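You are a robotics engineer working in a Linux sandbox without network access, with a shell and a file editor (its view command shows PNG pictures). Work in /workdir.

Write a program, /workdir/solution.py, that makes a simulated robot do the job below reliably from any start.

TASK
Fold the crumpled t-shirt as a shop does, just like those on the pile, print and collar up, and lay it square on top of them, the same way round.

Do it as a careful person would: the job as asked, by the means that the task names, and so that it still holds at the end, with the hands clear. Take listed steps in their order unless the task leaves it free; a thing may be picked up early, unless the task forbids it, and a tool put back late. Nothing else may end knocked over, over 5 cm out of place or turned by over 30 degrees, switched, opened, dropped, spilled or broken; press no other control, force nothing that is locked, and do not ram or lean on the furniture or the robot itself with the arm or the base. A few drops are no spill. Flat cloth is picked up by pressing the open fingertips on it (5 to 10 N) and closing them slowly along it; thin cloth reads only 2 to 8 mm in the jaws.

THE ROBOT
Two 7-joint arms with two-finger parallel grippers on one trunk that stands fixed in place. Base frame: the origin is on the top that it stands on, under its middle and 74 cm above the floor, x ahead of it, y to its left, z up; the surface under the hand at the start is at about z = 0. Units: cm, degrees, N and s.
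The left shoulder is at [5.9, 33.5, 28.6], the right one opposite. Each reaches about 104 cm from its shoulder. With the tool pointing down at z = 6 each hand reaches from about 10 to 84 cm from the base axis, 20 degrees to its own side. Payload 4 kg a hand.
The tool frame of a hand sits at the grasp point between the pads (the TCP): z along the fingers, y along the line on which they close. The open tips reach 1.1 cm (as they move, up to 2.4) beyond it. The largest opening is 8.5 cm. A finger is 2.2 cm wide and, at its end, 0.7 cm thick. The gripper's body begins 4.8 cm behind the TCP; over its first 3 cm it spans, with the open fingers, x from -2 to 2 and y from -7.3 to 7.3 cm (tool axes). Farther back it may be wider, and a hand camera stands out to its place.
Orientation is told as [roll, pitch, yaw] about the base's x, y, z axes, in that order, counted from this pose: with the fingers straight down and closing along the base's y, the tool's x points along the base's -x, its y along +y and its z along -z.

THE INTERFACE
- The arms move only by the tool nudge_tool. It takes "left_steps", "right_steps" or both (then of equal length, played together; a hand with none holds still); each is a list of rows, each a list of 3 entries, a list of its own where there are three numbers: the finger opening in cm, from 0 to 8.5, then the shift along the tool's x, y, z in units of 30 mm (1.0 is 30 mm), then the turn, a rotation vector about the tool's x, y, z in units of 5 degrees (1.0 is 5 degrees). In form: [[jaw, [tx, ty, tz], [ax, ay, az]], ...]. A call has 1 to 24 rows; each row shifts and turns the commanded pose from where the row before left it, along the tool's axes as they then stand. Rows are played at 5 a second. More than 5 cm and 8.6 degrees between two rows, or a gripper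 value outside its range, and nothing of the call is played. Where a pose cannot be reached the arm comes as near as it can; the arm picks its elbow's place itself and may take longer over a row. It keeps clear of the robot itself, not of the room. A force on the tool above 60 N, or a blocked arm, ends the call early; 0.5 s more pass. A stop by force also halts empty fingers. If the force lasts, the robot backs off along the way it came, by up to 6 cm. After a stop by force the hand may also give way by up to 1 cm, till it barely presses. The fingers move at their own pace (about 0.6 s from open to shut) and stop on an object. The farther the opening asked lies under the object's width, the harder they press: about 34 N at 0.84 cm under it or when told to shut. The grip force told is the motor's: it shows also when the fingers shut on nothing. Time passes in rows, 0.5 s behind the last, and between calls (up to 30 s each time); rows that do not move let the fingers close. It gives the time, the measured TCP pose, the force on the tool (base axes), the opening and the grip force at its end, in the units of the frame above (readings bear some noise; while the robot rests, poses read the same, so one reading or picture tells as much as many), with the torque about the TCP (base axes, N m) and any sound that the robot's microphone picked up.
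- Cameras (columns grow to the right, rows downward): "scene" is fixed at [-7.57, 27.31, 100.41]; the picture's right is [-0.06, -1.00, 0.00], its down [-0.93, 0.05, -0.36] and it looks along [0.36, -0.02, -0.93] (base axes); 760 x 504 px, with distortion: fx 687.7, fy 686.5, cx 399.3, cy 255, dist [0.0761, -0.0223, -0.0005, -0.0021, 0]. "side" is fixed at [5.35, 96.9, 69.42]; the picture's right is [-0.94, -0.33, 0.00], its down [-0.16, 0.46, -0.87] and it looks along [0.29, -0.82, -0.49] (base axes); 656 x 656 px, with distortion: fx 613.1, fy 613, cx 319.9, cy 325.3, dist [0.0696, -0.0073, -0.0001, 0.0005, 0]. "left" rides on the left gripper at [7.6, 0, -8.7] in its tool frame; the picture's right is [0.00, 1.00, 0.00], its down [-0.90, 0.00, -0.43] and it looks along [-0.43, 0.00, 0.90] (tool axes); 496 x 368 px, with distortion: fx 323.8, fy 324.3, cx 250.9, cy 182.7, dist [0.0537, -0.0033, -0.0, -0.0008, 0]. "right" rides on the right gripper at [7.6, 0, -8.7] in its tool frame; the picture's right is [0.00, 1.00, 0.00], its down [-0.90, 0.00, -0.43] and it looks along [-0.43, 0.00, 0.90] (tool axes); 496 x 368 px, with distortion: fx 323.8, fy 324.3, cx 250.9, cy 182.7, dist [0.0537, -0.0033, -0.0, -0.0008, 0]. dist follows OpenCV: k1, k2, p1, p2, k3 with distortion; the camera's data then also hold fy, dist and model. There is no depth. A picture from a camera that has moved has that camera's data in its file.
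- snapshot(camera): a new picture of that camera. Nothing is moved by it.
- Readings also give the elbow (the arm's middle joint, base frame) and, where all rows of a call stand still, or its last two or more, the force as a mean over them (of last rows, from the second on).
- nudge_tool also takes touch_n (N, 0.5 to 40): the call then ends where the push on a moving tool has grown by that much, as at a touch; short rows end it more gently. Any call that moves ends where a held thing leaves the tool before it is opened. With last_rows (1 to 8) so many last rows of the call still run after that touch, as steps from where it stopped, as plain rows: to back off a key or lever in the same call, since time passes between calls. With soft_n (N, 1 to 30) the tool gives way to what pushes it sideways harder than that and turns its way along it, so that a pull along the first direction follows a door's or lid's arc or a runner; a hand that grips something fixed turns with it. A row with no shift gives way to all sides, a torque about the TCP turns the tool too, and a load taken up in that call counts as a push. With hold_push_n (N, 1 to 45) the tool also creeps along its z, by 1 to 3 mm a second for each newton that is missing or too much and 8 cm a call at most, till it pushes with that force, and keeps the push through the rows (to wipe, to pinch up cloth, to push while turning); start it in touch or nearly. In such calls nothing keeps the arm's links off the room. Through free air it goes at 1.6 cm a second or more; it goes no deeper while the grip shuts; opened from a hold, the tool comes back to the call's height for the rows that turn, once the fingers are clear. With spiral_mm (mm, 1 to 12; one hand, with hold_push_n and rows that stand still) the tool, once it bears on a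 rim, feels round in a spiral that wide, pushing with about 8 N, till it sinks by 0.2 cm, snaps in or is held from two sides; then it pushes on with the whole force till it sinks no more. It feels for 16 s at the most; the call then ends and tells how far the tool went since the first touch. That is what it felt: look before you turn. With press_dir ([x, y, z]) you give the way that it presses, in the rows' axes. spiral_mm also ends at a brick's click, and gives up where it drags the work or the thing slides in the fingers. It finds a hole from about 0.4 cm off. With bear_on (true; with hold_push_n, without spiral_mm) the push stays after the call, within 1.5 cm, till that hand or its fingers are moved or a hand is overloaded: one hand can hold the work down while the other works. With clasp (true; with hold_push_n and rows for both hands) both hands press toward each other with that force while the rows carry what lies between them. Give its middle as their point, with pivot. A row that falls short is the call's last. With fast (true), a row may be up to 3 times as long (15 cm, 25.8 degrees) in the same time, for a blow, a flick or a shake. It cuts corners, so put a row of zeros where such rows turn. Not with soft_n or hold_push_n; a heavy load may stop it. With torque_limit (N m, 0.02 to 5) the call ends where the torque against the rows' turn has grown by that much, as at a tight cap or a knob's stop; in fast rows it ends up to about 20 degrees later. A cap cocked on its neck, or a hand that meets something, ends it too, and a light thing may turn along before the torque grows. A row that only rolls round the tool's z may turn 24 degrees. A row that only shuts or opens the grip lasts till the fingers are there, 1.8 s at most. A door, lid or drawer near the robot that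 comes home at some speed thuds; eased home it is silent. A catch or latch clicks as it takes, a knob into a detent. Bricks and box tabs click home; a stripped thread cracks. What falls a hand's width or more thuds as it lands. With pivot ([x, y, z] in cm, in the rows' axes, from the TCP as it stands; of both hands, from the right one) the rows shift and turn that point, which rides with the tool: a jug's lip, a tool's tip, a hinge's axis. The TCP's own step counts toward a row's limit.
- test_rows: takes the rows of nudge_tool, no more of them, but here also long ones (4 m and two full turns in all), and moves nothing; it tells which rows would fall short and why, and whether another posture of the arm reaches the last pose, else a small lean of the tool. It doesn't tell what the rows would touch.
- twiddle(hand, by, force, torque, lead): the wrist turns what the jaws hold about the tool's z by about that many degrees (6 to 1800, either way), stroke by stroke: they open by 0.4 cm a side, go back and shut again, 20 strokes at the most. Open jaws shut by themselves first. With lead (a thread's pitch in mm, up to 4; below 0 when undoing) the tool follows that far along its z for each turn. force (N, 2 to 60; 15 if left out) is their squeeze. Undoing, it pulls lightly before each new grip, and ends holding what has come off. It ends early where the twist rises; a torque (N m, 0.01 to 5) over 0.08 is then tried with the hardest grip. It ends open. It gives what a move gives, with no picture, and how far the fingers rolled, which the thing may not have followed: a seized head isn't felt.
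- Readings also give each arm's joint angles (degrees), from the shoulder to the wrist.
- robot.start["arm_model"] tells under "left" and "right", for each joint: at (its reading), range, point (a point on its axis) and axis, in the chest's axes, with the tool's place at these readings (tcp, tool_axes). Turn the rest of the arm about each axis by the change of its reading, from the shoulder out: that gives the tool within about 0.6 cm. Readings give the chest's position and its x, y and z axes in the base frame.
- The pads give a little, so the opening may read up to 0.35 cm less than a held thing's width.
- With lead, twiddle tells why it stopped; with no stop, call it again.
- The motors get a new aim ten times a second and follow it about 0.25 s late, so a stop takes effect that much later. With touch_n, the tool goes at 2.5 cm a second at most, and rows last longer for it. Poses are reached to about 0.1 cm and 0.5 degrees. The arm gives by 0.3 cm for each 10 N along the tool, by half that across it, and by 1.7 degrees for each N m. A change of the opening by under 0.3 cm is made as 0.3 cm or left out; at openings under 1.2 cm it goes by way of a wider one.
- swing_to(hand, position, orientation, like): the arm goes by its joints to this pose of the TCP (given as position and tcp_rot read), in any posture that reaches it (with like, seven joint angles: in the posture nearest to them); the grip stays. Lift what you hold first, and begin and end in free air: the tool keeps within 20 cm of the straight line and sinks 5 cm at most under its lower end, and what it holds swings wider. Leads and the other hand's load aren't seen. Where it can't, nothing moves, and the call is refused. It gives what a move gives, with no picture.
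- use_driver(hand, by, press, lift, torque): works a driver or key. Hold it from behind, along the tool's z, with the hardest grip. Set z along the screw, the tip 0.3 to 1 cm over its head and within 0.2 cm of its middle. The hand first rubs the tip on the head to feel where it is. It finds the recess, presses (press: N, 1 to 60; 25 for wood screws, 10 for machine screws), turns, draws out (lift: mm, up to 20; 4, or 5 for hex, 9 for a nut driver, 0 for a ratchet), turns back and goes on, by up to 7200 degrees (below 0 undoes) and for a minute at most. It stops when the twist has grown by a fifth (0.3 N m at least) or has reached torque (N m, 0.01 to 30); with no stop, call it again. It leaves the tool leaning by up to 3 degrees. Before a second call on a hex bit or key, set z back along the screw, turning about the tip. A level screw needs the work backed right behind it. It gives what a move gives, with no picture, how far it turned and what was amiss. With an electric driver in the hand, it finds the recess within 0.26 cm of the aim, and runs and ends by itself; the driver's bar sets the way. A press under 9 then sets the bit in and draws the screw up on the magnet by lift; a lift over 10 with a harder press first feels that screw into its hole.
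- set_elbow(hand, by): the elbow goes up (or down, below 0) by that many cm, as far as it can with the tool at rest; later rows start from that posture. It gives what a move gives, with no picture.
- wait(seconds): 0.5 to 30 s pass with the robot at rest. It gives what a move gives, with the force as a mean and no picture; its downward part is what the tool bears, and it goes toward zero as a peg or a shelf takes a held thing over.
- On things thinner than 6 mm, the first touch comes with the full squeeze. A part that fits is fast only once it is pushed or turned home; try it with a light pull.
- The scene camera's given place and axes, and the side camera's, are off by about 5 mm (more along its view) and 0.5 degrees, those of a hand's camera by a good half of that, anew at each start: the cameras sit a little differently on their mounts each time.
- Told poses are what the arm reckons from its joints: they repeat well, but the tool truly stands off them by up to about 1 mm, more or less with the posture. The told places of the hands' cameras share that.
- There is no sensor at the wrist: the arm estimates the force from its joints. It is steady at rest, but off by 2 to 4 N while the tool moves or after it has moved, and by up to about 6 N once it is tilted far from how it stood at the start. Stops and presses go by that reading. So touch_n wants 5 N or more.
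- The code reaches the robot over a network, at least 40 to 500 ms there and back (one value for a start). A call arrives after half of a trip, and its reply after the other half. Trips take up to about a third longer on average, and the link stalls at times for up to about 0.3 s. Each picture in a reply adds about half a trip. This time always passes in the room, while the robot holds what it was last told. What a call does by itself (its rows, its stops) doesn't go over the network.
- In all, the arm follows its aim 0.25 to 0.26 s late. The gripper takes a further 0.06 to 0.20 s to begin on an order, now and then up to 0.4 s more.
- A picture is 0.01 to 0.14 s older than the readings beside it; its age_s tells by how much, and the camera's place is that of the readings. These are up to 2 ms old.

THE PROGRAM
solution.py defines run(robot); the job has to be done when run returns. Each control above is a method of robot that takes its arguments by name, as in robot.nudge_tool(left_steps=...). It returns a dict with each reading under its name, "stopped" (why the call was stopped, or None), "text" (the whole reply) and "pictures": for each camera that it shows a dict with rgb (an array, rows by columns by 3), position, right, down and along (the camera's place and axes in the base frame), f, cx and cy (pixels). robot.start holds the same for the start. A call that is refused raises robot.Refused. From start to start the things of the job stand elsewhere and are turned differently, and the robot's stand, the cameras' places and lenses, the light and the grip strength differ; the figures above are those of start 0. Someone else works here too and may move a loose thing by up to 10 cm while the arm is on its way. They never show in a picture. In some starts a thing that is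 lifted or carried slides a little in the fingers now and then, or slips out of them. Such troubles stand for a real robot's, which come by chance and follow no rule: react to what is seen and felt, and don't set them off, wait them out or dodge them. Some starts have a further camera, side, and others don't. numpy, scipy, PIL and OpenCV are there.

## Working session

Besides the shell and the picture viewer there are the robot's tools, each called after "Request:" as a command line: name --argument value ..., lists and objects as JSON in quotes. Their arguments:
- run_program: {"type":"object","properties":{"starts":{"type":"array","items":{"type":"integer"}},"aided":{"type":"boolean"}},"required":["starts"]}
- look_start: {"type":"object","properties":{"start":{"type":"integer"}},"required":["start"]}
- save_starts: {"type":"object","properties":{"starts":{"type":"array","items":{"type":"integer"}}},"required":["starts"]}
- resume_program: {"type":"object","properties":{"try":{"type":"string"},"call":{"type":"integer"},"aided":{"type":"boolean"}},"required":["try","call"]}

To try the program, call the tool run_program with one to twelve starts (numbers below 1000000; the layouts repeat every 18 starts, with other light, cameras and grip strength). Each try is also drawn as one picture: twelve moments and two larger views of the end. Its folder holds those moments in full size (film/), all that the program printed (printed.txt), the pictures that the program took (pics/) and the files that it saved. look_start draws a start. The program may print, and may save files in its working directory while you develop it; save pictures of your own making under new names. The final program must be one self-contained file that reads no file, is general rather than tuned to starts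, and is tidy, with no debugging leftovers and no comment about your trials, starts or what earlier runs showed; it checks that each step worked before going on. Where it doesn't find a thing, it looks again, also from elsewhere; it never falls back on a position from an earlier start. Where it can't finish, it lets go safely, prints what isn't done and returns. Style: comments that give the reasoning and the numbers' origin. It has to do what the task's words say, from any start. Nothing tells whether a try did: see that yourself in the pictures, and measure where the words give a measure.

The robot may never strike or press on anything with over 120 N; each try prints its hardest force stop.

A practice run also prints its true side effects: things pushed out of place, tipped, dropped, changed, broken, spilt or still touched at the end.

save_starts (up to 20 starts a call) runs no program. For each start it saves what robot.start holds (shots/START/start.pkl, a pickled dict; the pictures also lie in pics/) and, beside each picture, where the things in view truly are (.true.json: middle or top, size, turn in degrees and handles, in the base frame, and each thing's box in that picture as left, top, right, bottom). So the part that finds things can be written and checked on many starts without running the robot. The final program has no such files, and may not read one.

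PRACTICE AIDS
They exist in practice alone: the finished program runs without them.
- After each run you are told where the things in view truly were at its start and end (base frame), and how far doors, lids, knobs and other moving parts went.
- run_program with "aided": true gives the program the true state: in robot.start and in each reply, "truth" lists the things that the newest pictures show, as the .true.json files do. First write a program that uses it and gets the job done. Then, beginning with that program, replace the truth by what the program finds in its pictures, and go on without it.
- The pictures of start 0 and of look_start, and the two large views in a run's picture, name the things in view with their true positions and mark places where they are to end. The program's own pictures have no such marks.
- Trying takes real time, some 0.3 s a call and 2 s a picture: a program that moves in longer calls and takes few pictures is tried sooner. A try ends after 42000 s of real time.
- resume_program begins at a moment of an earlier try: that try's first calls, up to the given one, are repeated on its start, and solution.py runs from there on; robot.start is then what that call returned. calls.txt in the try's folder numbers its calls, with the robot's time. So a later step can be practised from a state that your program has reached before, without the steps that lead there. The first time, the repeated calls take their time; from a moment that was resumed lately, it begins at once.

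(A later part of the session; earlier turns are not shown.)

```bash
cd /workdir && cat dev/g_cloth.py
```

```text
# ---------------------------------------------------------------- handling cloth

CLOSE_ROWS = [1, 1, 1, .75, .5, .25, 0]  # three rows for the press to build up, then the slow closing


def pinch(arms, carry, opening):
    """Brings the hands to the start of their tracks and pinches the cloth there; True if all hold some."""
    arms.travel(carry.approach)
    arms.jaw.update({h: opening for h in carry.hands})
    # Aimed just over the cloth; the press itself finds it.
    arms.must_play({h: [(p + 3 * UP, R), (p, R)] for h, [(p, R)] in carry.paths(0, 1).items()})
    arms.work_jaws({h: [opening * part for part in CLOSE_ROWS] for h in carry.hands}, hold_push_n=7)
    weak = [h for h in holding(arms, carry.hands) if arms.state[h + '_finger_force'] < 12]
    if weak:
        arms.work_jaws({h: [0.35, 0] for h in weak})
    return holding(arms, carry.hands) == carry.hands


def holding(arms, hands):
    """Empty jaws read 0; the thinnest pinch of this cloth reads 1.5 mm."""
    return [h for h in hands if arms.gap(h) > 0.09]


def let_go(arms, hands, away=(0, 0), opening=2.4):
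    """Opens a little, so that the fingers do not shove the cloth, and draws them up and away."""
    arms.work_jaws({h: [opening] for h in hands})
    paths = {}
    for h in hands:
        p, R = arms.pose(h)
        back = -2 * R[:, 2] + at(away, 0)
        paths[h] = [(p + back, R), (p + back + max(4, APPROACH + TIP - 2 - p[2]) * UP, R)]
    arms.play(paths)


def carry_out(arms, carry, toward, opening):
    """Pinches, follows the tracks and lets go; True if the cloth was held all the way."""
    held = pinch(arms, carry, opening)
    if held:
        arms.must_play(carry.paths(1), stride=3)
        held = holding(arms, carry.hands) == carry.hands
    let_go(arms, carry.hands, held * heading(toward))
    return held


def set_down(arms, hand):
    """After a slip: the hand that still holds the shirt lowers it alone, well inside the table."""
    arms.settle(hand)
    room, tip, (yaw, lean) = arms.room, arms.tip(hand), arms.stance(hand)
    places = Chart(tip[:2], 40, 0.25).cells().reshape(-1, 2)
    cost = np.maximum(16 - np.min(room.elbow_room(places), 0), 0) + np.linalg.norm(places - tip[:2], axis=1) / 12
    for place in places[np.argsort(cost + room.ease.low(hand, places))[:40:4]]:
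        over = at(place, max(tip[2], 20))
        tips = np.vstack([np.linspace(tip, over, 4), np.linspace(over, at(place, 5), 5)[1:]])
        carry = Carry(room, [Track(hand, Way(tips), np.full(len(tips), yaw), lean)], held=True)
        if carry.slack > 0 and arms.find_ways(carry.rest, making_way=False) is not None:
            arms.travel(carry.rest)
            arms.play(carry.paths(1))
            break
    let_go(arms, [hand])


def unwind(arms, hand):
    """Raises an arm whose elbow has drifted far, and brings that back; few ways lead on from such a posture."""
    if arms.drift(hand) > 15:
        p, R = arms.pose(hand)
        arms.play({hand: [(at(p, max(p[2], 24)), R)]})
        arms.settle(hand)


def free_hands(arms):
    """After a mishap: puts down what is held and lifts the hands off the table.
    Returns the points where to look for the shirt, if a hand had shut on it."""
    shut = [h for h in HANDS if arms.jaw[h] == 0]
    aloft = [h for h in holding(arms, shut) if arms.tip(h)[2] > 7][:1]
    others = [h for h in HANDS if h not in aloft and (h in shut or arms.tip(h)[2] < APPROACH - 2)]
    if others:
        let_go(arms, others)
    for hand in HANDS:
        if hand not in aloft:
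            unwind(arms, hand)
    for hand in aloft:
        set_down(arms, hand)
    return patch(np.mean([arms.tip(h)[:2] for h in aloft or shut], 0), 24) if shut else None


class Ease:
    """Maps of how far a hand must lean to work at a place: on the table, and at the height of a hanging shirt."""

    def __init__(self, room):
        self.chart, self.maps = Chart((10, 0), 96, 0.25), {}
        cells = self.chart.cells()
        near = room.elbow_room(cells)[1] > -16
        for hand, z in itertools.product(HANDS, (1, 42)):
            xy = cells[near]
            out, cost = unit(xy - SHOULDER[hand][:2]), np.full(len(xy), 20.)
            for lean, side in itertools.product((0, -15, 15, -30, 30, -45, 45), (60, 180, 300)):
                R = leaned(bearing(out.T) + side, out * lean)
                room_left = slack(room, hand, joints_for(hand, np.c_[xy, np.full(len(xy), z)], R))
                cost = np.minimum(cost, (lean / (25 if z < 9 else 45)) ** 2 + np.maximum(2 - room_left, 0) ** 2)
            self.maps[hand, z] = np.full(near.shape, 20.)
            self.maps[hand, z][near] = cost

    def low(self, hand, xy):
        return self.chart.read(self.maps[hand, 1], np.atleast_2d(xy))

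    def high(self, hand, xy):
        return self.chart.read(self.maps[hand, 42], np.atleast_2d(xy))

    def both(self, left, right):
        """For the two hands at once; the left had better be on the left."""
        crossed = abs(wrap(bearing(np.atleast_2d(right - left).T) + 90))
        return self.low('left', left) + self.low('right', right) + (np.maximum(crossed - 70, 0) / 40) ** 2

    def pair(self, first, second):
        return np.minimum(self.both(first, second), self.both(second, first))


def sweeps_a_foot(first, second):
    """Whether cloth that hangs between these two rows of points would meet one of the robot's feet."""
    curtain = np.linspace(first, second, 9)[..., None, :2]
    return (np.linalg.norm(curtain - FEET[:, :2], axis=-1) < FEET[:, 2]).any()


class Lay:
    """Lifting the shirt by one or two points till it hangs, and laying it out by drawing it over the table.
    The lay's own frame has its origin where the hands end, and y toward where they go.

    points, closings: where the jaws pinch, and along which bearings they close.
    out: the bearing from the cloth to the held edge. Drawn that way, the shirt keeps its face up.
    span: the hands' distance with the edge taut. If it may be longer by some `reserve`, it is felt by force.
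    shape: the outline, in the lay's frame, that the cloth will have; its last `spare` cm need no room.
    lean: how far the hands had best lean ahead at the end, to let the pinched pleat lie down."""
    TOP = 8  # index of the point at which the shirt hangs and is stretched
    DRAG = 5  # how far the far end is drawn over the table, which pulls out its folds

    def __init__(self, points, closings, out, span, shape, flips=(False, True), reserve=0, splay=None,
                 lean=0, play=30, spare=0):
        self.points, self.closings, self.out, self.span = np.array(points), closings, out, span
        self.flips, self.reserve, self.splay, self.lean, self.play = flips, reserve, splay, lean, play
        self.shape = np.minimum(shape, (99, 2))
        self.depth, self.two = -self.shape[:, 1].min(), len(points) == 2
        needed, chart = np.maximum(self.shape, (-99, spare - self.depth)), Chart(self.shape.mean(0), 40, 0.2)
        self.cover = np.vstack([chart.cells()[chart.fill(needed)], needed])
        self.run = self.depth + self.DRAG - spare / 2

    def ways(self, end, toward, flip):
        n, turn = heading(toward), wrap(toward - self.out - 180 * flip)
        middle, edge = self.points.mean(0), self.points[-1] - self.points[0]
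        apart = np.linalg.norm(edge)
        height, top = self.depth + 3, end - n * self.run
        over = middle - heading(self.out) * self.depth / 3 + 0.15 * (top - middle)
        loose = np.clip(apart, 20, max(20, 0.8 * self.span)) if self.reserve else (min(apart, self.span) - 1) * self.two
        # Columns: the middle of the held edge, its height, the hands' distance, the part of the turn made.
        keys = np.array([[*middle, 0.5, apart, 0], [*(0.85 * middle + 0.15 * over), 7, 0.7 * apart + 0.3 * loose, 0],
                         [*over, 0.85 * height, loose, 0.15], [*top, height, loose, 1], [*top, height, self.span, 1],
                         [*end, 1.5, self.span, 1]])
        steps = np.array([0, 1, 4, 7, self.TOP, 14])
        index = np.arange(steps[-1] + 1)
        rows = np.array([np.interp(index, steps, column) for column in keys.T]).T
        along = heading(bearing(edge) + turn * rows[:, 4]).T * rows[:, 3:4] / 2
        wish = np.interp(index, (self.TOP + 1, 13), (0, self.lean))[:, None] * n
        ways = []
        for sign, closing in zip((-1, 1), self.closings):
            turns = turn * rows[:, 4]
            if self.splay:  # a crumpled corner is untwisted till it points out of the cloth
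                into = bearing(-n * heading(self.splay)[0] - sign * unit(along[-1]) * heading(self.splay)[1])
                turns = turns + wrap(into - closing - turn) * np.minimum(index / 5, 1)
            ways.append(Way(np.c_[rows[:, :2] + sign * along, rows[:, 2]], turns, closing, self.play, wish,
                            pause=self.TOP - 1))
        return ways

    def placements(self, room, merit):
        """(cost, end, toward, flip, hands), those with the most room and the least turning first."""
        ends = np.array([(x, y) for x in range(-60, 91, 3) for y in range(-90, 91, 3)], float)
        ends = ends[np.min(room.elbow_room(ends), 0) > 1]
        ease, options, line = room.ease, [], bearing(self.points[-1] - self.points[0])
        far = self.cover[:, 1].min()
        landing = self.cover[self.cover[:, 1] < far + 8] - (0, self.DRAG)
        for toward in room.angle + np.arange(0, 360, 15):
            n, axes = heading(toward), turn2(toward - 90)
            blocked, edge = room.elbow_room(ends[:, None] + self.cover @ axes.T)
            start = room.elbow_room(ends[:, None] + landing @ axes.T)[0]
            cost = 7 * (np.maximum(3 - blocked, 0) ** 2).mean(1) + 2 * (np.maximum(6 - edge, 0) ** 2).mean(1) ** 0.8 \
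                + 0.2 * (np.maximum(1 - start, 0) ** 2).mean(1) + (merit(ends, toward) if merit else 0)
            # None of the robot's feet may stand where the held edge sweeps.
            outside = abs((FEET[:, :2] - (ends - n * self.run / 2)[:, None]) @ axes) - (self.span / 2, self.run / 2)
            cost[(np.linalg.norm(np.maximum(outside, 0), axis=-1) < FEET[:, 2]).any(1)] = np.inf
            for flip, hands in itertools.product(self.flips, itertools.permutations(HANDS, len(self.points))):
                turn = wrap(toward - self.out - 180 * flip)
                total, half = cost + (turn / 150) ** 2, heading(line + turn) * self.span / 2
                for hand, sign, point in zip(hands, (-1, 1), self.points):
                    total = total + ease.low(hand, ends + sign * half) + ease.low(hand, point) \
                        + ease.high(hand, ends + sign * half - n * self.run)
                if self.two:  # the left hand had better stay on the left all through the turn
                    crossed = abs(wrap(line + np.linspace(0, turn, 5) + (90 if hands[0] == 'left' else -90)))
                    total = total + ((np.maximum(crossed - 70, 0) / 40) ** 2)[[0, -1]].sum() + 20 * (crossed.max() > 150)
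                options += [(total[i], ends[i], toward, flip, hands) for i in np.argsort(total)[:40] if total[i] < 99]
        return sorted(options, key=lambda o: o[0])

    def plan(self, arms, merit=None, check=None):
        """`merit` adds what comes next to the cost of the placements; `check` does so thoroughly for the few
        that are tried. True if one was found."""
        room, best, tried, checked = arms.room, None, [], 0
        for cost, end, toward, flip, hands in self.placements(room, merit):
            if any((flip, hands) == o[2:] and np.linalg.norm(end - o[0]) + abs(wrap(toward - o[1])) / 3 < 8 for o in tried):
                continue
            if len(tried) >= 60 or checked >= 10 or (best and (cost + 2 > best[0] or checked >= 6)):
                break
            ways = self.ways(end, toward, flip)
            if sweeps_a_foot(ways[0].tips[3:], ways[-1].tips[3:]):
                continue
            tried.append((end, toward, flip, hands))
            carry = plan_carry(room, ways, [hands], tries=2)
            if carry and arms.find_ways(carry.approach) is not None:
                cost += carry.strain / 3 + (check(end, toward) if check else 0)
                checked += 1
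                if cost < (best[0] if best else np.inf):
                    best = cost, carry, end, toward, flip
        if best:
            self.cost, self.carry, self.end, self.toward, self.flip = best
        return best is not None

    def perform(self, arms):
        """True if the shirt was held all the way. Leaves in `expected` the points where to look for it,
        and in `ends` those where the hands let go of it."""
        carry, hands, self.ends = self.carry, self.carry.hands, None
        self.expected = self.covered(self.points.mean(0), self.out)
        if not pinch(arms, carry, 3.5):
            let_go(arms, hands)
            return False
        for stage in (self.lift, self.stretch, self.draw):
            stage(arms)
            if holding(arms, hands) != hands:
                self.expected = free_hands(arms)
                return False
        self.ends = [arms.tip(hand)[:2] for hand in hands]
        let_go(arms, hands, heading(self.toward))
        self.expected = self.covered(np.mean(self.ends, 0), self.toward)
        return True

    def covered(self, end, toward):
        middle = self.cover.mean(0)
        xy = end + (middle + 1.12 * (np.vstack([self.cover, self.shape]) - middle)) @ turn2(toward - 90).T
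        return np.c_[xy, np.zeros(len(xy))]

    def lift(self, arms):
        arms.must_play(self.carry.paths(1, self.TOP), stride=4.4)
        for hand in self.carry.hands if holding(arms, self.carry.hands) == self.carry.hands else ():
            arms.settle(hand)

    def stretch(self, arms):
        """Apart till the edge is taut; the stop comes 0.25 s late, and that much is given back."""
        tracks, paths = self.carry.tracks, self.carry.paths(self.TOP, self.TOP + 1)
        if not self.reserve:
            self.descent = self.carry.paths(self.TOP)
            return
        along = unit(tracks[1].tips[self.TOP] - tracks[0].tips[self.TOP])
        for (hand, path), sign in zip(paths.items(), SIDES):
            p, R = path[0]
            farther = p + sign * along * self.reserve / 2
            path.append((farther if slack(arms.room, hand, inverse(hand, farther, R)) > -0.5 else p, R))
        arms.play(paths, stride=1.5, touch_n=5)
        taut = np.linalg.norm(np.subtract(*map(arms.tip, paths))) - (2 if arms.state['stopped'] else 0)
        note('span %.1f' % taut, 'planned', self.span)  #DBG
        if holding(arms, list(paths)) == list(paths):
            self.descent = self.way_down(arms, along, taut).paths(1)

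    def way_down(self, arms, along, taut):
        """The way down planned anew, for the span that was felt. It may end a little aside or short."""
        ramp, best = np.linspace(0, 1, len(self.carry.tracks[0].tips) - self.TOP + 1), None
        ahead = at(heading(self.toward), 0)
        for less, shift, twist in itertools.product((0, 4), (0 * along, 4 * along, -4 * along, -4 * ahead), (0, 25, -25)):
            tracks = []
            for t, sign in zip(self.carry.tracks, SIDES):
                tips = np.vstack([arms.tip(t.hand), t.tips[self.TOP:] + sign * along * (taut - less - self.span) / 2])
                yaw, lean = arms.stance(t.hand)
                yaws = np.r_[yaw, t.yaws[self.TOP:]] + sign * twist * np.minimum(3 * ramp, 1)
                tracks.append(Track(t.hand, Way(tips + ramp[:, None] * shift, wish=t.wish[self.TOP - 1:]), yaws, lean))
            if not sweeps_a_foot(tracks[0].tips[2:], tracks[1].tips[2:]):
                best = max(filter(None, (best, Carry(arms.room, tracks, held=True))), key=lambda c: c.slack)
                if best.slack > 0:
                    break
        note('  down', less, shift.round(), twist, best and round(best.slack, 1))  #DBG
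        if best is None or best.slack < -0.5:
            raise Trouble('no room to lay the shirt down')
        return best

    def draw(self, arms):
        # Slowly where it lies neatly already, so that it does not swing.
        arms.must_play(self.descent, stride=3.2 if self.two and not self.reserve else 4.4)


def edge_ways(points, out, rows, play=0):
    """Ways for two points of a taut edge. The rows tell x, y and z of its middle and the bearing that it faces;
    the hands lean ahead by 22 degrees at the end, to let the pinched pleat lie down."""
    rows, half = np.array(rows), (points[1] - points[0]) / 2
    index, turns = np.arange(len(rows)), rows[:, 3] - out
    halves = np.array([turn2(t) @ (half + 0.2 * unit(half) * (i > 0)) for i, t in enumerate(turns)])
    wish = np.interp(index, index[[-5, -2]], (0, 22))[:, None] * heading(rows[:, 3]).T
    return [Way(np.c_[rows[:, :2] + sign * halves, rows[:, 2]], turns, out, play, wish) for sign in SIDES]


def straight(start, out, profile):
    return [[*(start + ahead * heading(out)), z, out] for ahead, z in profile]


# Folding a flap under, as (outward, up) from the fold line. Lifted inward, the flap is drawn in; brought down
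# outward, the body rolls over it. The cloth takes no crease, so earlier folds spring open wherever they hang free:
# the hands go only so high that the far part of the shirt still rests on the table.
SIDE_TUCK = [(0, .5), (-1.5, 3), (-5, 7), (-8.5, 11), (-12, 15), (-9, 12), (-6.3, 9.2), (-3, 6), (-.3, 3.5), (.7, 2), (.7, 1.2)]
HEM_TUCK = [(0, .7), (-1.5, 3.5), (-6, 9), (-11, 14.5), (-5, 14.5), (0, 10), (3, 5), (4.5, 2.5), (4.5, 1.8)]


class Tuck:
    """Folding under what lies beyond two points of the shirt."""

    def __init__(self, frame, grips, profile):
        self.points, self.profile = frame.world(grips), profile
        self.out = facing(self.points, frame.world(DISC))

    def plan(self, room, tries=3):
        rows = straight(self.points.mean(0), self.out, self.profile)
        self.carry = plan_carry(room, edge_ways(self.points, self.out, rows, play=15), tries=tries)
        return self.carry is not None
```

```bash
cd /workdir && cat dev/g_packet.py dev/harness.py dev/x4.py build.sh
```

```text
# ---------------------------------------------------------------- the folded shirt

class Packet(Frame):
    """The folded shirt, from its middle. Its direction is the mean of what its print, its sides and its fold tell."""
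    DISC_AT = -1.0  # where its print lies along its length

    def __init__(self, shirt):
        disc_middle, collar, _ = shirt.print
        for _ in range(3):
            super().__init__(disc_middle, collar)
            self.outline = self.local(shirt.outline)
            ys, xs = np.arange(-6, 10, 1.5), np.arange(-6, 6.1, 1.5)
            left, right = (np.array([self.side_at(s, y) for y in ys]) for s in SIDES)
            fold = np.array([self.end_at(-1, x) for x in xs])
            slants = -np.polyfit(ys, (right - left) / 2, 1)[0], np.polyfit(xs, fold, 1)[0]
            collar += (2 * np.degrees(slants[0]) + np.degrees(slants[1]) + wrap(shirt.print[1] - collar)) / 4
        top = np.percentile(self.outline[:, 1], 99)
        self.size = np.array([(left + right).mean(), top - fold.mean()])
        super().__init__(self.world(((right - left).mean() / 2, (top + fold.mean()) / 2)), self.collar)
        self.outline, self.disc = self.local(shirt.outline), self.local(disc_middle)
        self.jutting = (abs(self.outline) - self.size / 2).max()
        self.filled = shirt.area / self.size.prod()

    def fault(self):
        """What keeps it from being like the pile's shirts, if anything. The task allows 2.5 cm in size and 1.5 cm
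        sticking out; it spreads by about 1 cm more on its way up."""
        if (abs(self.size + (0.5, 0) - Pile.size) > 1.9).any():
            return 'it measures %.1f by %.1f cm' % tuple(self.size)
        if self.jutting > 1.5 or self.filled < 0.88:
            return 'it is not square'
        if abs(self.disc[0]) > 1.5 or not 11 < self.size[1] / 2 - self.disc[1] < 14.5:
            return 'its collar is not in the middle of its edge'
        return None


FOOTPRINT = np.array([(x, y) for x in np.linspace(-9.5, 9.5, 9) for y in np.linspace(-11, 11, 9) if abs(x) > 9 or abs(y) > 10])


def sliding_course(room, start, goal):
    """Poses (x, y, collar) that lead the folded shirt from one frame to another, round the robot's feet and the
    pile: the cheapest way through a lattice of poses 3 cm and 12 degrees apart, smoothed."""
    cells = Chart(goal.world((1.5, 1.5)), 135, 1 / 3, goal.collar - 90).cells().reshape(-1, 2)
    cells, turn = cells[room.elbow_room(cells)[1] > 2], wrap(goal.collar - start.collar)
    poses = np.array([(*xy, collar) for collar in goal.collar - 12 * np.arange(round(turn / 12) * (turn < 0) - 5,
                                                                               round(turn / 12) * (turn > 0) + 6) for xy in cells])
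    outlines = poses[:, None, :2] + FOOTPRINT @ np.swapaxes(about(2, poses[:, 2] - 90)[:, :2, :2], 1, 2)
    blocked, edge = room.elbow_room(outlines)
    awkward = np.minimum(*(room.ease.low(h, poses[:, :2]) for h in HANDS))
    # A corner that rubs along the pile rolls under, while one that overhangs the table by 2 cm comes to no harm.
    toll = 1 + awkward / 3 + (0.5 * np.maximum(2.5 - blocked, 0) ** 2 + np.maximum(3 - room.pile.distance(outlines), 0) ** 2
                              + 0.03 * np.maximum(1 - edge, 0) ** 2 + 0.5 * np.maximum(-2 - edge, 0) ** 2).sum(1)
    scale = (1, 1, 0.25)  # a turn by 4 degrees moves the corners by 1 cm
    tree, ends = cKDTree(poses * scale), np.array([[*start.origin, goal.collar - turn], [*goal.origin, goal.collar]])
    graph = tree.sparse_distance_matrix(tree, 5.3, output_type='coo_matrix')
    graph.data *= toll[graph.row] + toll[graph.col]
    first, last = tree.query(ends * scale)[1]
    way, before = [first], dijkstra(graph.tocsr(), indices=last, return_predecessors=True)[1]
    while before[way[-1]] >= 0:
        way.append(before[way[-1]])
    course = np.vstack([ends[0], poses[way[1:-1]], ends[1]])
    course[1:-1] = (course[:-2] + course[1:-1] + course[2:]) / 3
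    return course


def slide(arms, poses):
    """Presses two open fingertips on the middle of the folded shirt and takes it along these poses, as far as
    one hand can go. Cloth clings to cloth and to the pads better than to the table, so it moves as one piece.
    Returns where it is then."""
    room, options = arms.room, []
    # The fingertips stand near a diagonal: in line with the weave they sink in and drag the top layer alone.
    offset, pitch = np.array([(quarter + turn, pitch) for quarter in range(0, 360, 90) for turn in (30, 45, 60)
                              for pitch in range(-40, 41, 10)]).T
    yaws = poses[:, 2] + offset[:, None]
    R = leaned(yaws, np.moveaxis(heading(yaws), 0, -1) * pitch[:, None, None])
    tips = np.c_[poses[:, :2], np.zeros(len(poses))]
    for hand in HANDS:
        q, above = (joints_for(hand, tips + z * UP, R) for z in (0.5, APPROACH))
        room_left = np.minimum(slack(room, hand, q), slack(room, hand, above))
        room_left[:, 1:][abs(np.diff(q, axis=1)).max(-1) > 60] = -1
        count = np.cumprod(room_left > 0.4, axis=1).sum(1)
        for i in np.flatnonzero(count >= min(len(poses), 3)):
            cost = len(poses) - count[i] + (pitch[i] / (20 if pitch[i] > 0 else 12)) ** 2 + max(2 - room_left[i, :count[i]].min(), 0) ** 2
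            options.append((cost, hand, R[i, :count[i]], q[i, :count[i]], above[i, 0]))
    for _, hand, R, q, first in sorted(options, key=lambda o: o[0])[:40]:
        rest = parking(room, OTHER[hand], arm_balls(hand, q[::2])[:, 5::2].reshape(-1, 4))
        goals = {hand: first, OTHER[hand]: rest}
        if real_slack(room, {hand: np.vstack([first, q]), OTHER[hand]: rest[None]}) > 0 and arms.find_ways(goals) is not None:
            break
    else:
        raise Trouble('no hand can slide the folded shirt')
    note('SLIDE', hand, len(R), told_angles(R[0]).round(), len(poses), poses[::4].round().tolist())  #DBG
    arms.travel(goals)
    arms.jaw[hand] = 8.5
    path = [(tip + 0.5 * UP - TIP * axes[:, 2], axes) for tip, axes in zip(tips, R)]
    arms.must_play({hand: [(path[0][0] + 3 * UP, R[0]), path[0]]})
    # The force reading is off while the arm moves, so the depth is found at rest and then kept; the layers settle by 2.5 mm.
    arms.work_jaws({hand: [8.5] * 7}, hold_push_n=6)
    pressed = arms.pose(hand)[0] - path[0][0] - 0.25 * UP
    arms.play({hand: [(p + pressed, axes) for p, axes in path[1:]]}, stride=2.5)
    p, axes = arms.pose(hand)
    arms.play({hand: [(p + 3 * UP, axes), (p + (APPROACH + 1) * UP, axes)]})
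    return (p + TIP * axes[:, 2])[:2]


class Climb:
    """Drawing the folded shirt on to the pile from the pile's collar side, by both ends of its fold. The loose
    end stays pressed on the table or the pile all the way, and the pile's edge combs the lower half straight.
    The hands go high over that edge: a flatter pull would drag the pile's top shirt along."""
    INSET = 1.6  # with the jaws 4 cm open, one fingertip lands just beyond the fold, so no ridge is left behind it
    LIFT = [(0, .8), (-.5, 4), (-.5, 8), (1, 12)]  # ahead and up
    OVER = [(10, 9), (4, 11), (-2, 12.5), (-5.5, 9.5)]  # along the pile and above it
    DOWN = [(3.2, 5), (2.5, 2.8), (2.5, 2)]  # short of where the fold is to lie, and above the pile

    opening = 4

    def __init__(self, frame, length):
        self.frame, self.length = frame, length

    def rows(self, pile, x):
        """The way of the fold's point at this x, as edge_ways takes it."""
        frame, out = self.frame, self.frame.collar + 180
        above = [[*pile.world((x, y)), pile.top + z, out + wrap(pile.collar - frame.collar)]
                 for y, z in self.OVER + [(y - self.length / 2, z) for y, z in self.DOWN]]
        rows = np.array(straight(frame.world((x, self.INSET - self.length / 2)), out, self.LIFT) + above)
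        rows[3] += (rows[4] - rows[3]) * (0.3, 0.3, 0, 0.3)
        return rows

    def choices(self, pile):
        # Where a hand cannot reach the far end of the fold, it takes hold nearer to the middle.
        for xs in ((-6.6, 6.6), (-4.5, 7), (-7, 4.5)):
            points = self.frame.world([(x, self.INSET - self.length / 2) for x in xs])
            yield edge_ways(points, self.frame.collar + 180, self.rows(pile, np.mean(xs)), play=15)

    def plan(self, room, tries=4):
        self.carry = next(filter(None, (plan_carry(room, ways, tries=tries) for ways in self.choices(room.pile))), None)
        return self.carry is not None

    def release(self, arms):
        let_go(arms, self.carry.hands, heading(arms.room.pile.collar + 180))


class OneHandClimb(Climb):
    """For a pile that only one hand can reach. The jaws gather the middle of the fold into a pleat, so that little
    is left to droop at either side, and spread it again by opening while they press on the pile."""
    INSET, DOWN, opening = 2.2, [(3, 5), (2.4, 2.8), (2.4, 1.4)], 8

    def choices(self, pile):
        rows = self.rows(pile, 0)
        yield [Way(rows[:, :3], rows[:, 3] - rows[0, 3], self.frame.collar + 90, play=0, give=0, ends_level=True)]

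    def release(self, arms):
        arms.work_jaws({self.carry.hands[0]: [0, 0, 0, 1.5, 3, 4.5, 6, 7.5, 8.5]}, hold_push_n=5)
        let_go(arms, self.carry.hands, opening=8.5)


def in_berth(pile, frame):
    x, y = pile.local(frame.origin)
    return abs(x) < 11 and 23 < y < 31 and abs(wrap(frame.collar - pile.collar)) < 22


def berths(room, length):
    """Frames at the pile's collar side from which to climb, the straightest and roomiest first.
    The jaws need 5.6 cm between their middle and the pile."""
    pile, found = room.pile, []
    for x, turn in itertools.product(range(-9, 10, 3), range(-16, 17, 8)):
        cos, sin = heading(abs(turn))
        frame = Frame(pile.world((x, pile.size[1] / 2 + 5.6 + 6.6 * sin + (length / 2 - Climb.INSET) * cos)), pile.collar + turn)
        blocked, edge = room.elbow_room(frame.world(FOOTPRINT))
        crowded = (np.maximum(0.5 - blocked, 0) ** 2).sum() / 9 + (np.maximum(-edge, 0) ** 2).sum() / 18
        found.append((crowded + (x / 5) ** 2 + (turn / 10) ** 2, frame))
    return [frame for _, frame in sorted(found, key=lambda f: f[0])]


def fault_on_pile(pile, cam):
    """What is amiss with the shirt that was laid on the pile, as told by its print and by the outline of all
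    the cloth there; None if nothing is."""
    prints = read_prints(cam, pile.centre, 20, pile.top + 2)
    if not prints:
        return 'its print does not show'
    middle, collar, _ = prints[0]
    chart = Chart(pile.centre, 22, 4, pile.collar - 90)
    parts = ndimage.label(shrink(chart.warp(cam, pile.top + 2, cloth_pixels(cam['rgb']))[0] > 0.5, 1))[0]
    cloth = grow(parts == 1 + np.bincount(parts.ravel())[1:].argmax(), 1)
    xy = pile.local(chart.cells()[cloth])
    over, off, turn = abs(xy) - pile.size / 2, pile.local(middle) - (0, Packet.DISC_AT), wrap(collar - pile.collar)
    note('ON PILE', off.round(1), 'turn %.1f' % turn, 'over', (-xy.min(0) - pile.size / 2).round(1), (xy.max(0) - pile.size / 2).round(1))  #DBG
    if over.max() > 2.4 or abs(off).max() > 2 or abs(turn) > 8:
        return 'it lies %.1f cm off, %.0f degrees askew and %.1f cm over the edge' % (abs(off).max(), abs(turn), over.max())
    # What shows beyond the pile's own shirts, which stand out by up to 1 cm, must be near the print's side too.
    if (abs(xy[over[:, 0] > 1.3, 0] - off[0]) > pile.size[0] / 2 + 2.5).any():
        return 'its lower half sticks out'
    return None


def take_off(arms):
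    """Takes a shirt that lies badly off the pile, and puts it on the table."""
    room, pile = arms.room, arms.room.pile
    for xy in ((0, -8), (0, 0), (0, 7), (6, 0), (-6, 0)):
        tips = [at(pile.world(xy), pile.top + z) for z in (0.8, 5, 14, 24, 32)]
        carry = plan_carry(room, [Way(tips, 0, pile.collar, play=90)])
        if carry and arms.find_ways(carry.approach) is not None:
            if pinch(arms, carry, 5):
                arms.must_play(carry.paths(1))
                return free_hands(arms)
            let_go(arms, carry.hands)
    return patch(pile.centre, 26)


# ======== development harness (not part of the final program)
import time as _time, pickle as _pickle, traceback as _tb, sys as _sys, builtins as _bi
_log = open('log.txt', 'w'); _t0 = _time.time(); _count = [0]
def print(*a):
    _log.write(' '.join(map(str, a)) + '\n'); _log.flush()
class _Spy:
    def __init__(s, r): s._r = r; s.start = r.start; s.Refused = r.Refused; s.truth = r.start.get('truth')
    def __getattr__(s, name):
        def call(**kw):
            _count[0] += 1
            try: l = getattr(s._r, name)(**kw)
            except s.Refused as e:
                _count[0] -= 1; print('   REFUSED', name, str(e)[:300]); raise
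            if l.get('truth'): s.truth = l['truth']
            opts = {k: (len(v) if k.endswith('steps') else np.round(v).tolist() if k == 'like' else v) for k, v in kw.items() if k not in ('position', 'orientation')}
            print(f"   #{_count[0]} {name} {opts} t={l.get('t')} real={_time.time()-_t0:.0f} {l.get('stopped') or ''}")
            if 't' in l:
                for x in l['text'].splitlines():
                    if not x.startswith(('t:', 'left_', 'right_', 'chest')) and 'allow a turn' not in x: print('      !!', x)
                for h in HANDS:
                    if h + '_steps' in kw or kw.get('hand') == h:
                        print('       ', h, l[h + '_position'], l[h + '_tcp_rot'], 'F', l[h + '_force'], 'gap', l[h + '_finger_gap'], l[h + '_finger_force'], 'q', np.round(l[h + '_joint angles']).astype(int).tolist())
                for t in l.get('truth') or []:
                    if 'neck' in t and name == 'nudge_tool': print('        truth', t['own_corners'], t['neck'], t['lies_open'], t['top_z'])
            return l
        return call
_picture = Arms.picture
def _saving_picture(self, name):
    cam = _picture(self, name)
    _pickle.dump(dict(cam, rgb=cam['rgb'].clip(0, 255).astype(np.uint8), hidden=np.packbits(cam['hidden']), truth=self.robot.truth, name=name), open('cam%03d.pkl' % _count[0], 'wb'))
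    return cam
Arms.picture = _saving_picture
_run = run
def run(robot):
    try: _run(_Spy(robot))
    except Exception:
        print(_tb.format_exc()); _bi.print(_tb.format_exc()[-400:])


def note(*a): print(*a)
_n = [0]
_look = Job.look
_PILES = {0: (20, -14), 1: (36, -45), 2: (16, -53), 3: (29, -36), 4: (18, -52), 5: (28, -26), 6: (28, -33), 7: (28, -14), 8: (41, -28), 9: (27, -42), 10: (36, -43), 11: (52, -43), 12: (26, -39), 13: (38, -44), 14: (1, 52), 15: (16, -60), 16: (38, -35), 17: (26, -15)}
_COLLARS = {}
def _once(owner, name, value):
    old = getattr(owner, name) if owner else globals()[name]
    def put(f): setattr(owner, name, f) if owner else globals().__setitem__(name, f)
    def forced(*a):
        real = old(*a); _once.calls += 1
        if _once.calls >= (2 if owner else 1): put(old)
        print('FORCED instead of', real); return value
    _once.calls = 0; put(forced)
def _logged(self, points):
    shirt = _look(self, points)
    if _n[0] == 0:
        layout = min(_PILES, key=lambda k: np.linalg.norm(self.room.pile.centre - _PILES[k])); print('LAYOUT', layout)
        flag = FLAGS.get(layout)
        if flag == 'one': Job.CLIMBS = (OneHandClimb,)
        if flag == 'refold': _once(Packet, 'fault', 'forced')
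        if flag == 'redo': _once(None, 'fault_on_pile', 'forced')
    t = [t for t in self.arms.robot.truth or [] if 'neck' in t]
    print('SEE', _n[0], 'area %.0f blue %.0f' % (shirt.area, shirt.blue.sum() / 16), t and [t[0][k] for k in ('lies_open', 'own_corners', 'neck', 'top_z')]); _n[0] += 1
    return shirt
Job.look = _logged
Job.ROUNDS = 24; Job.REDO = 10
FLAGS = {}
_job = run
def run(robot):
    _job(robot)
    print('SEE end', robot.truth)
#!/bin/bash
cd /workdir; cat dev/[a-h]_*.py "$@" dev/harness.py > solution.py; python3 -c "import ast;ast.parse(open('solution.py').read())"
```

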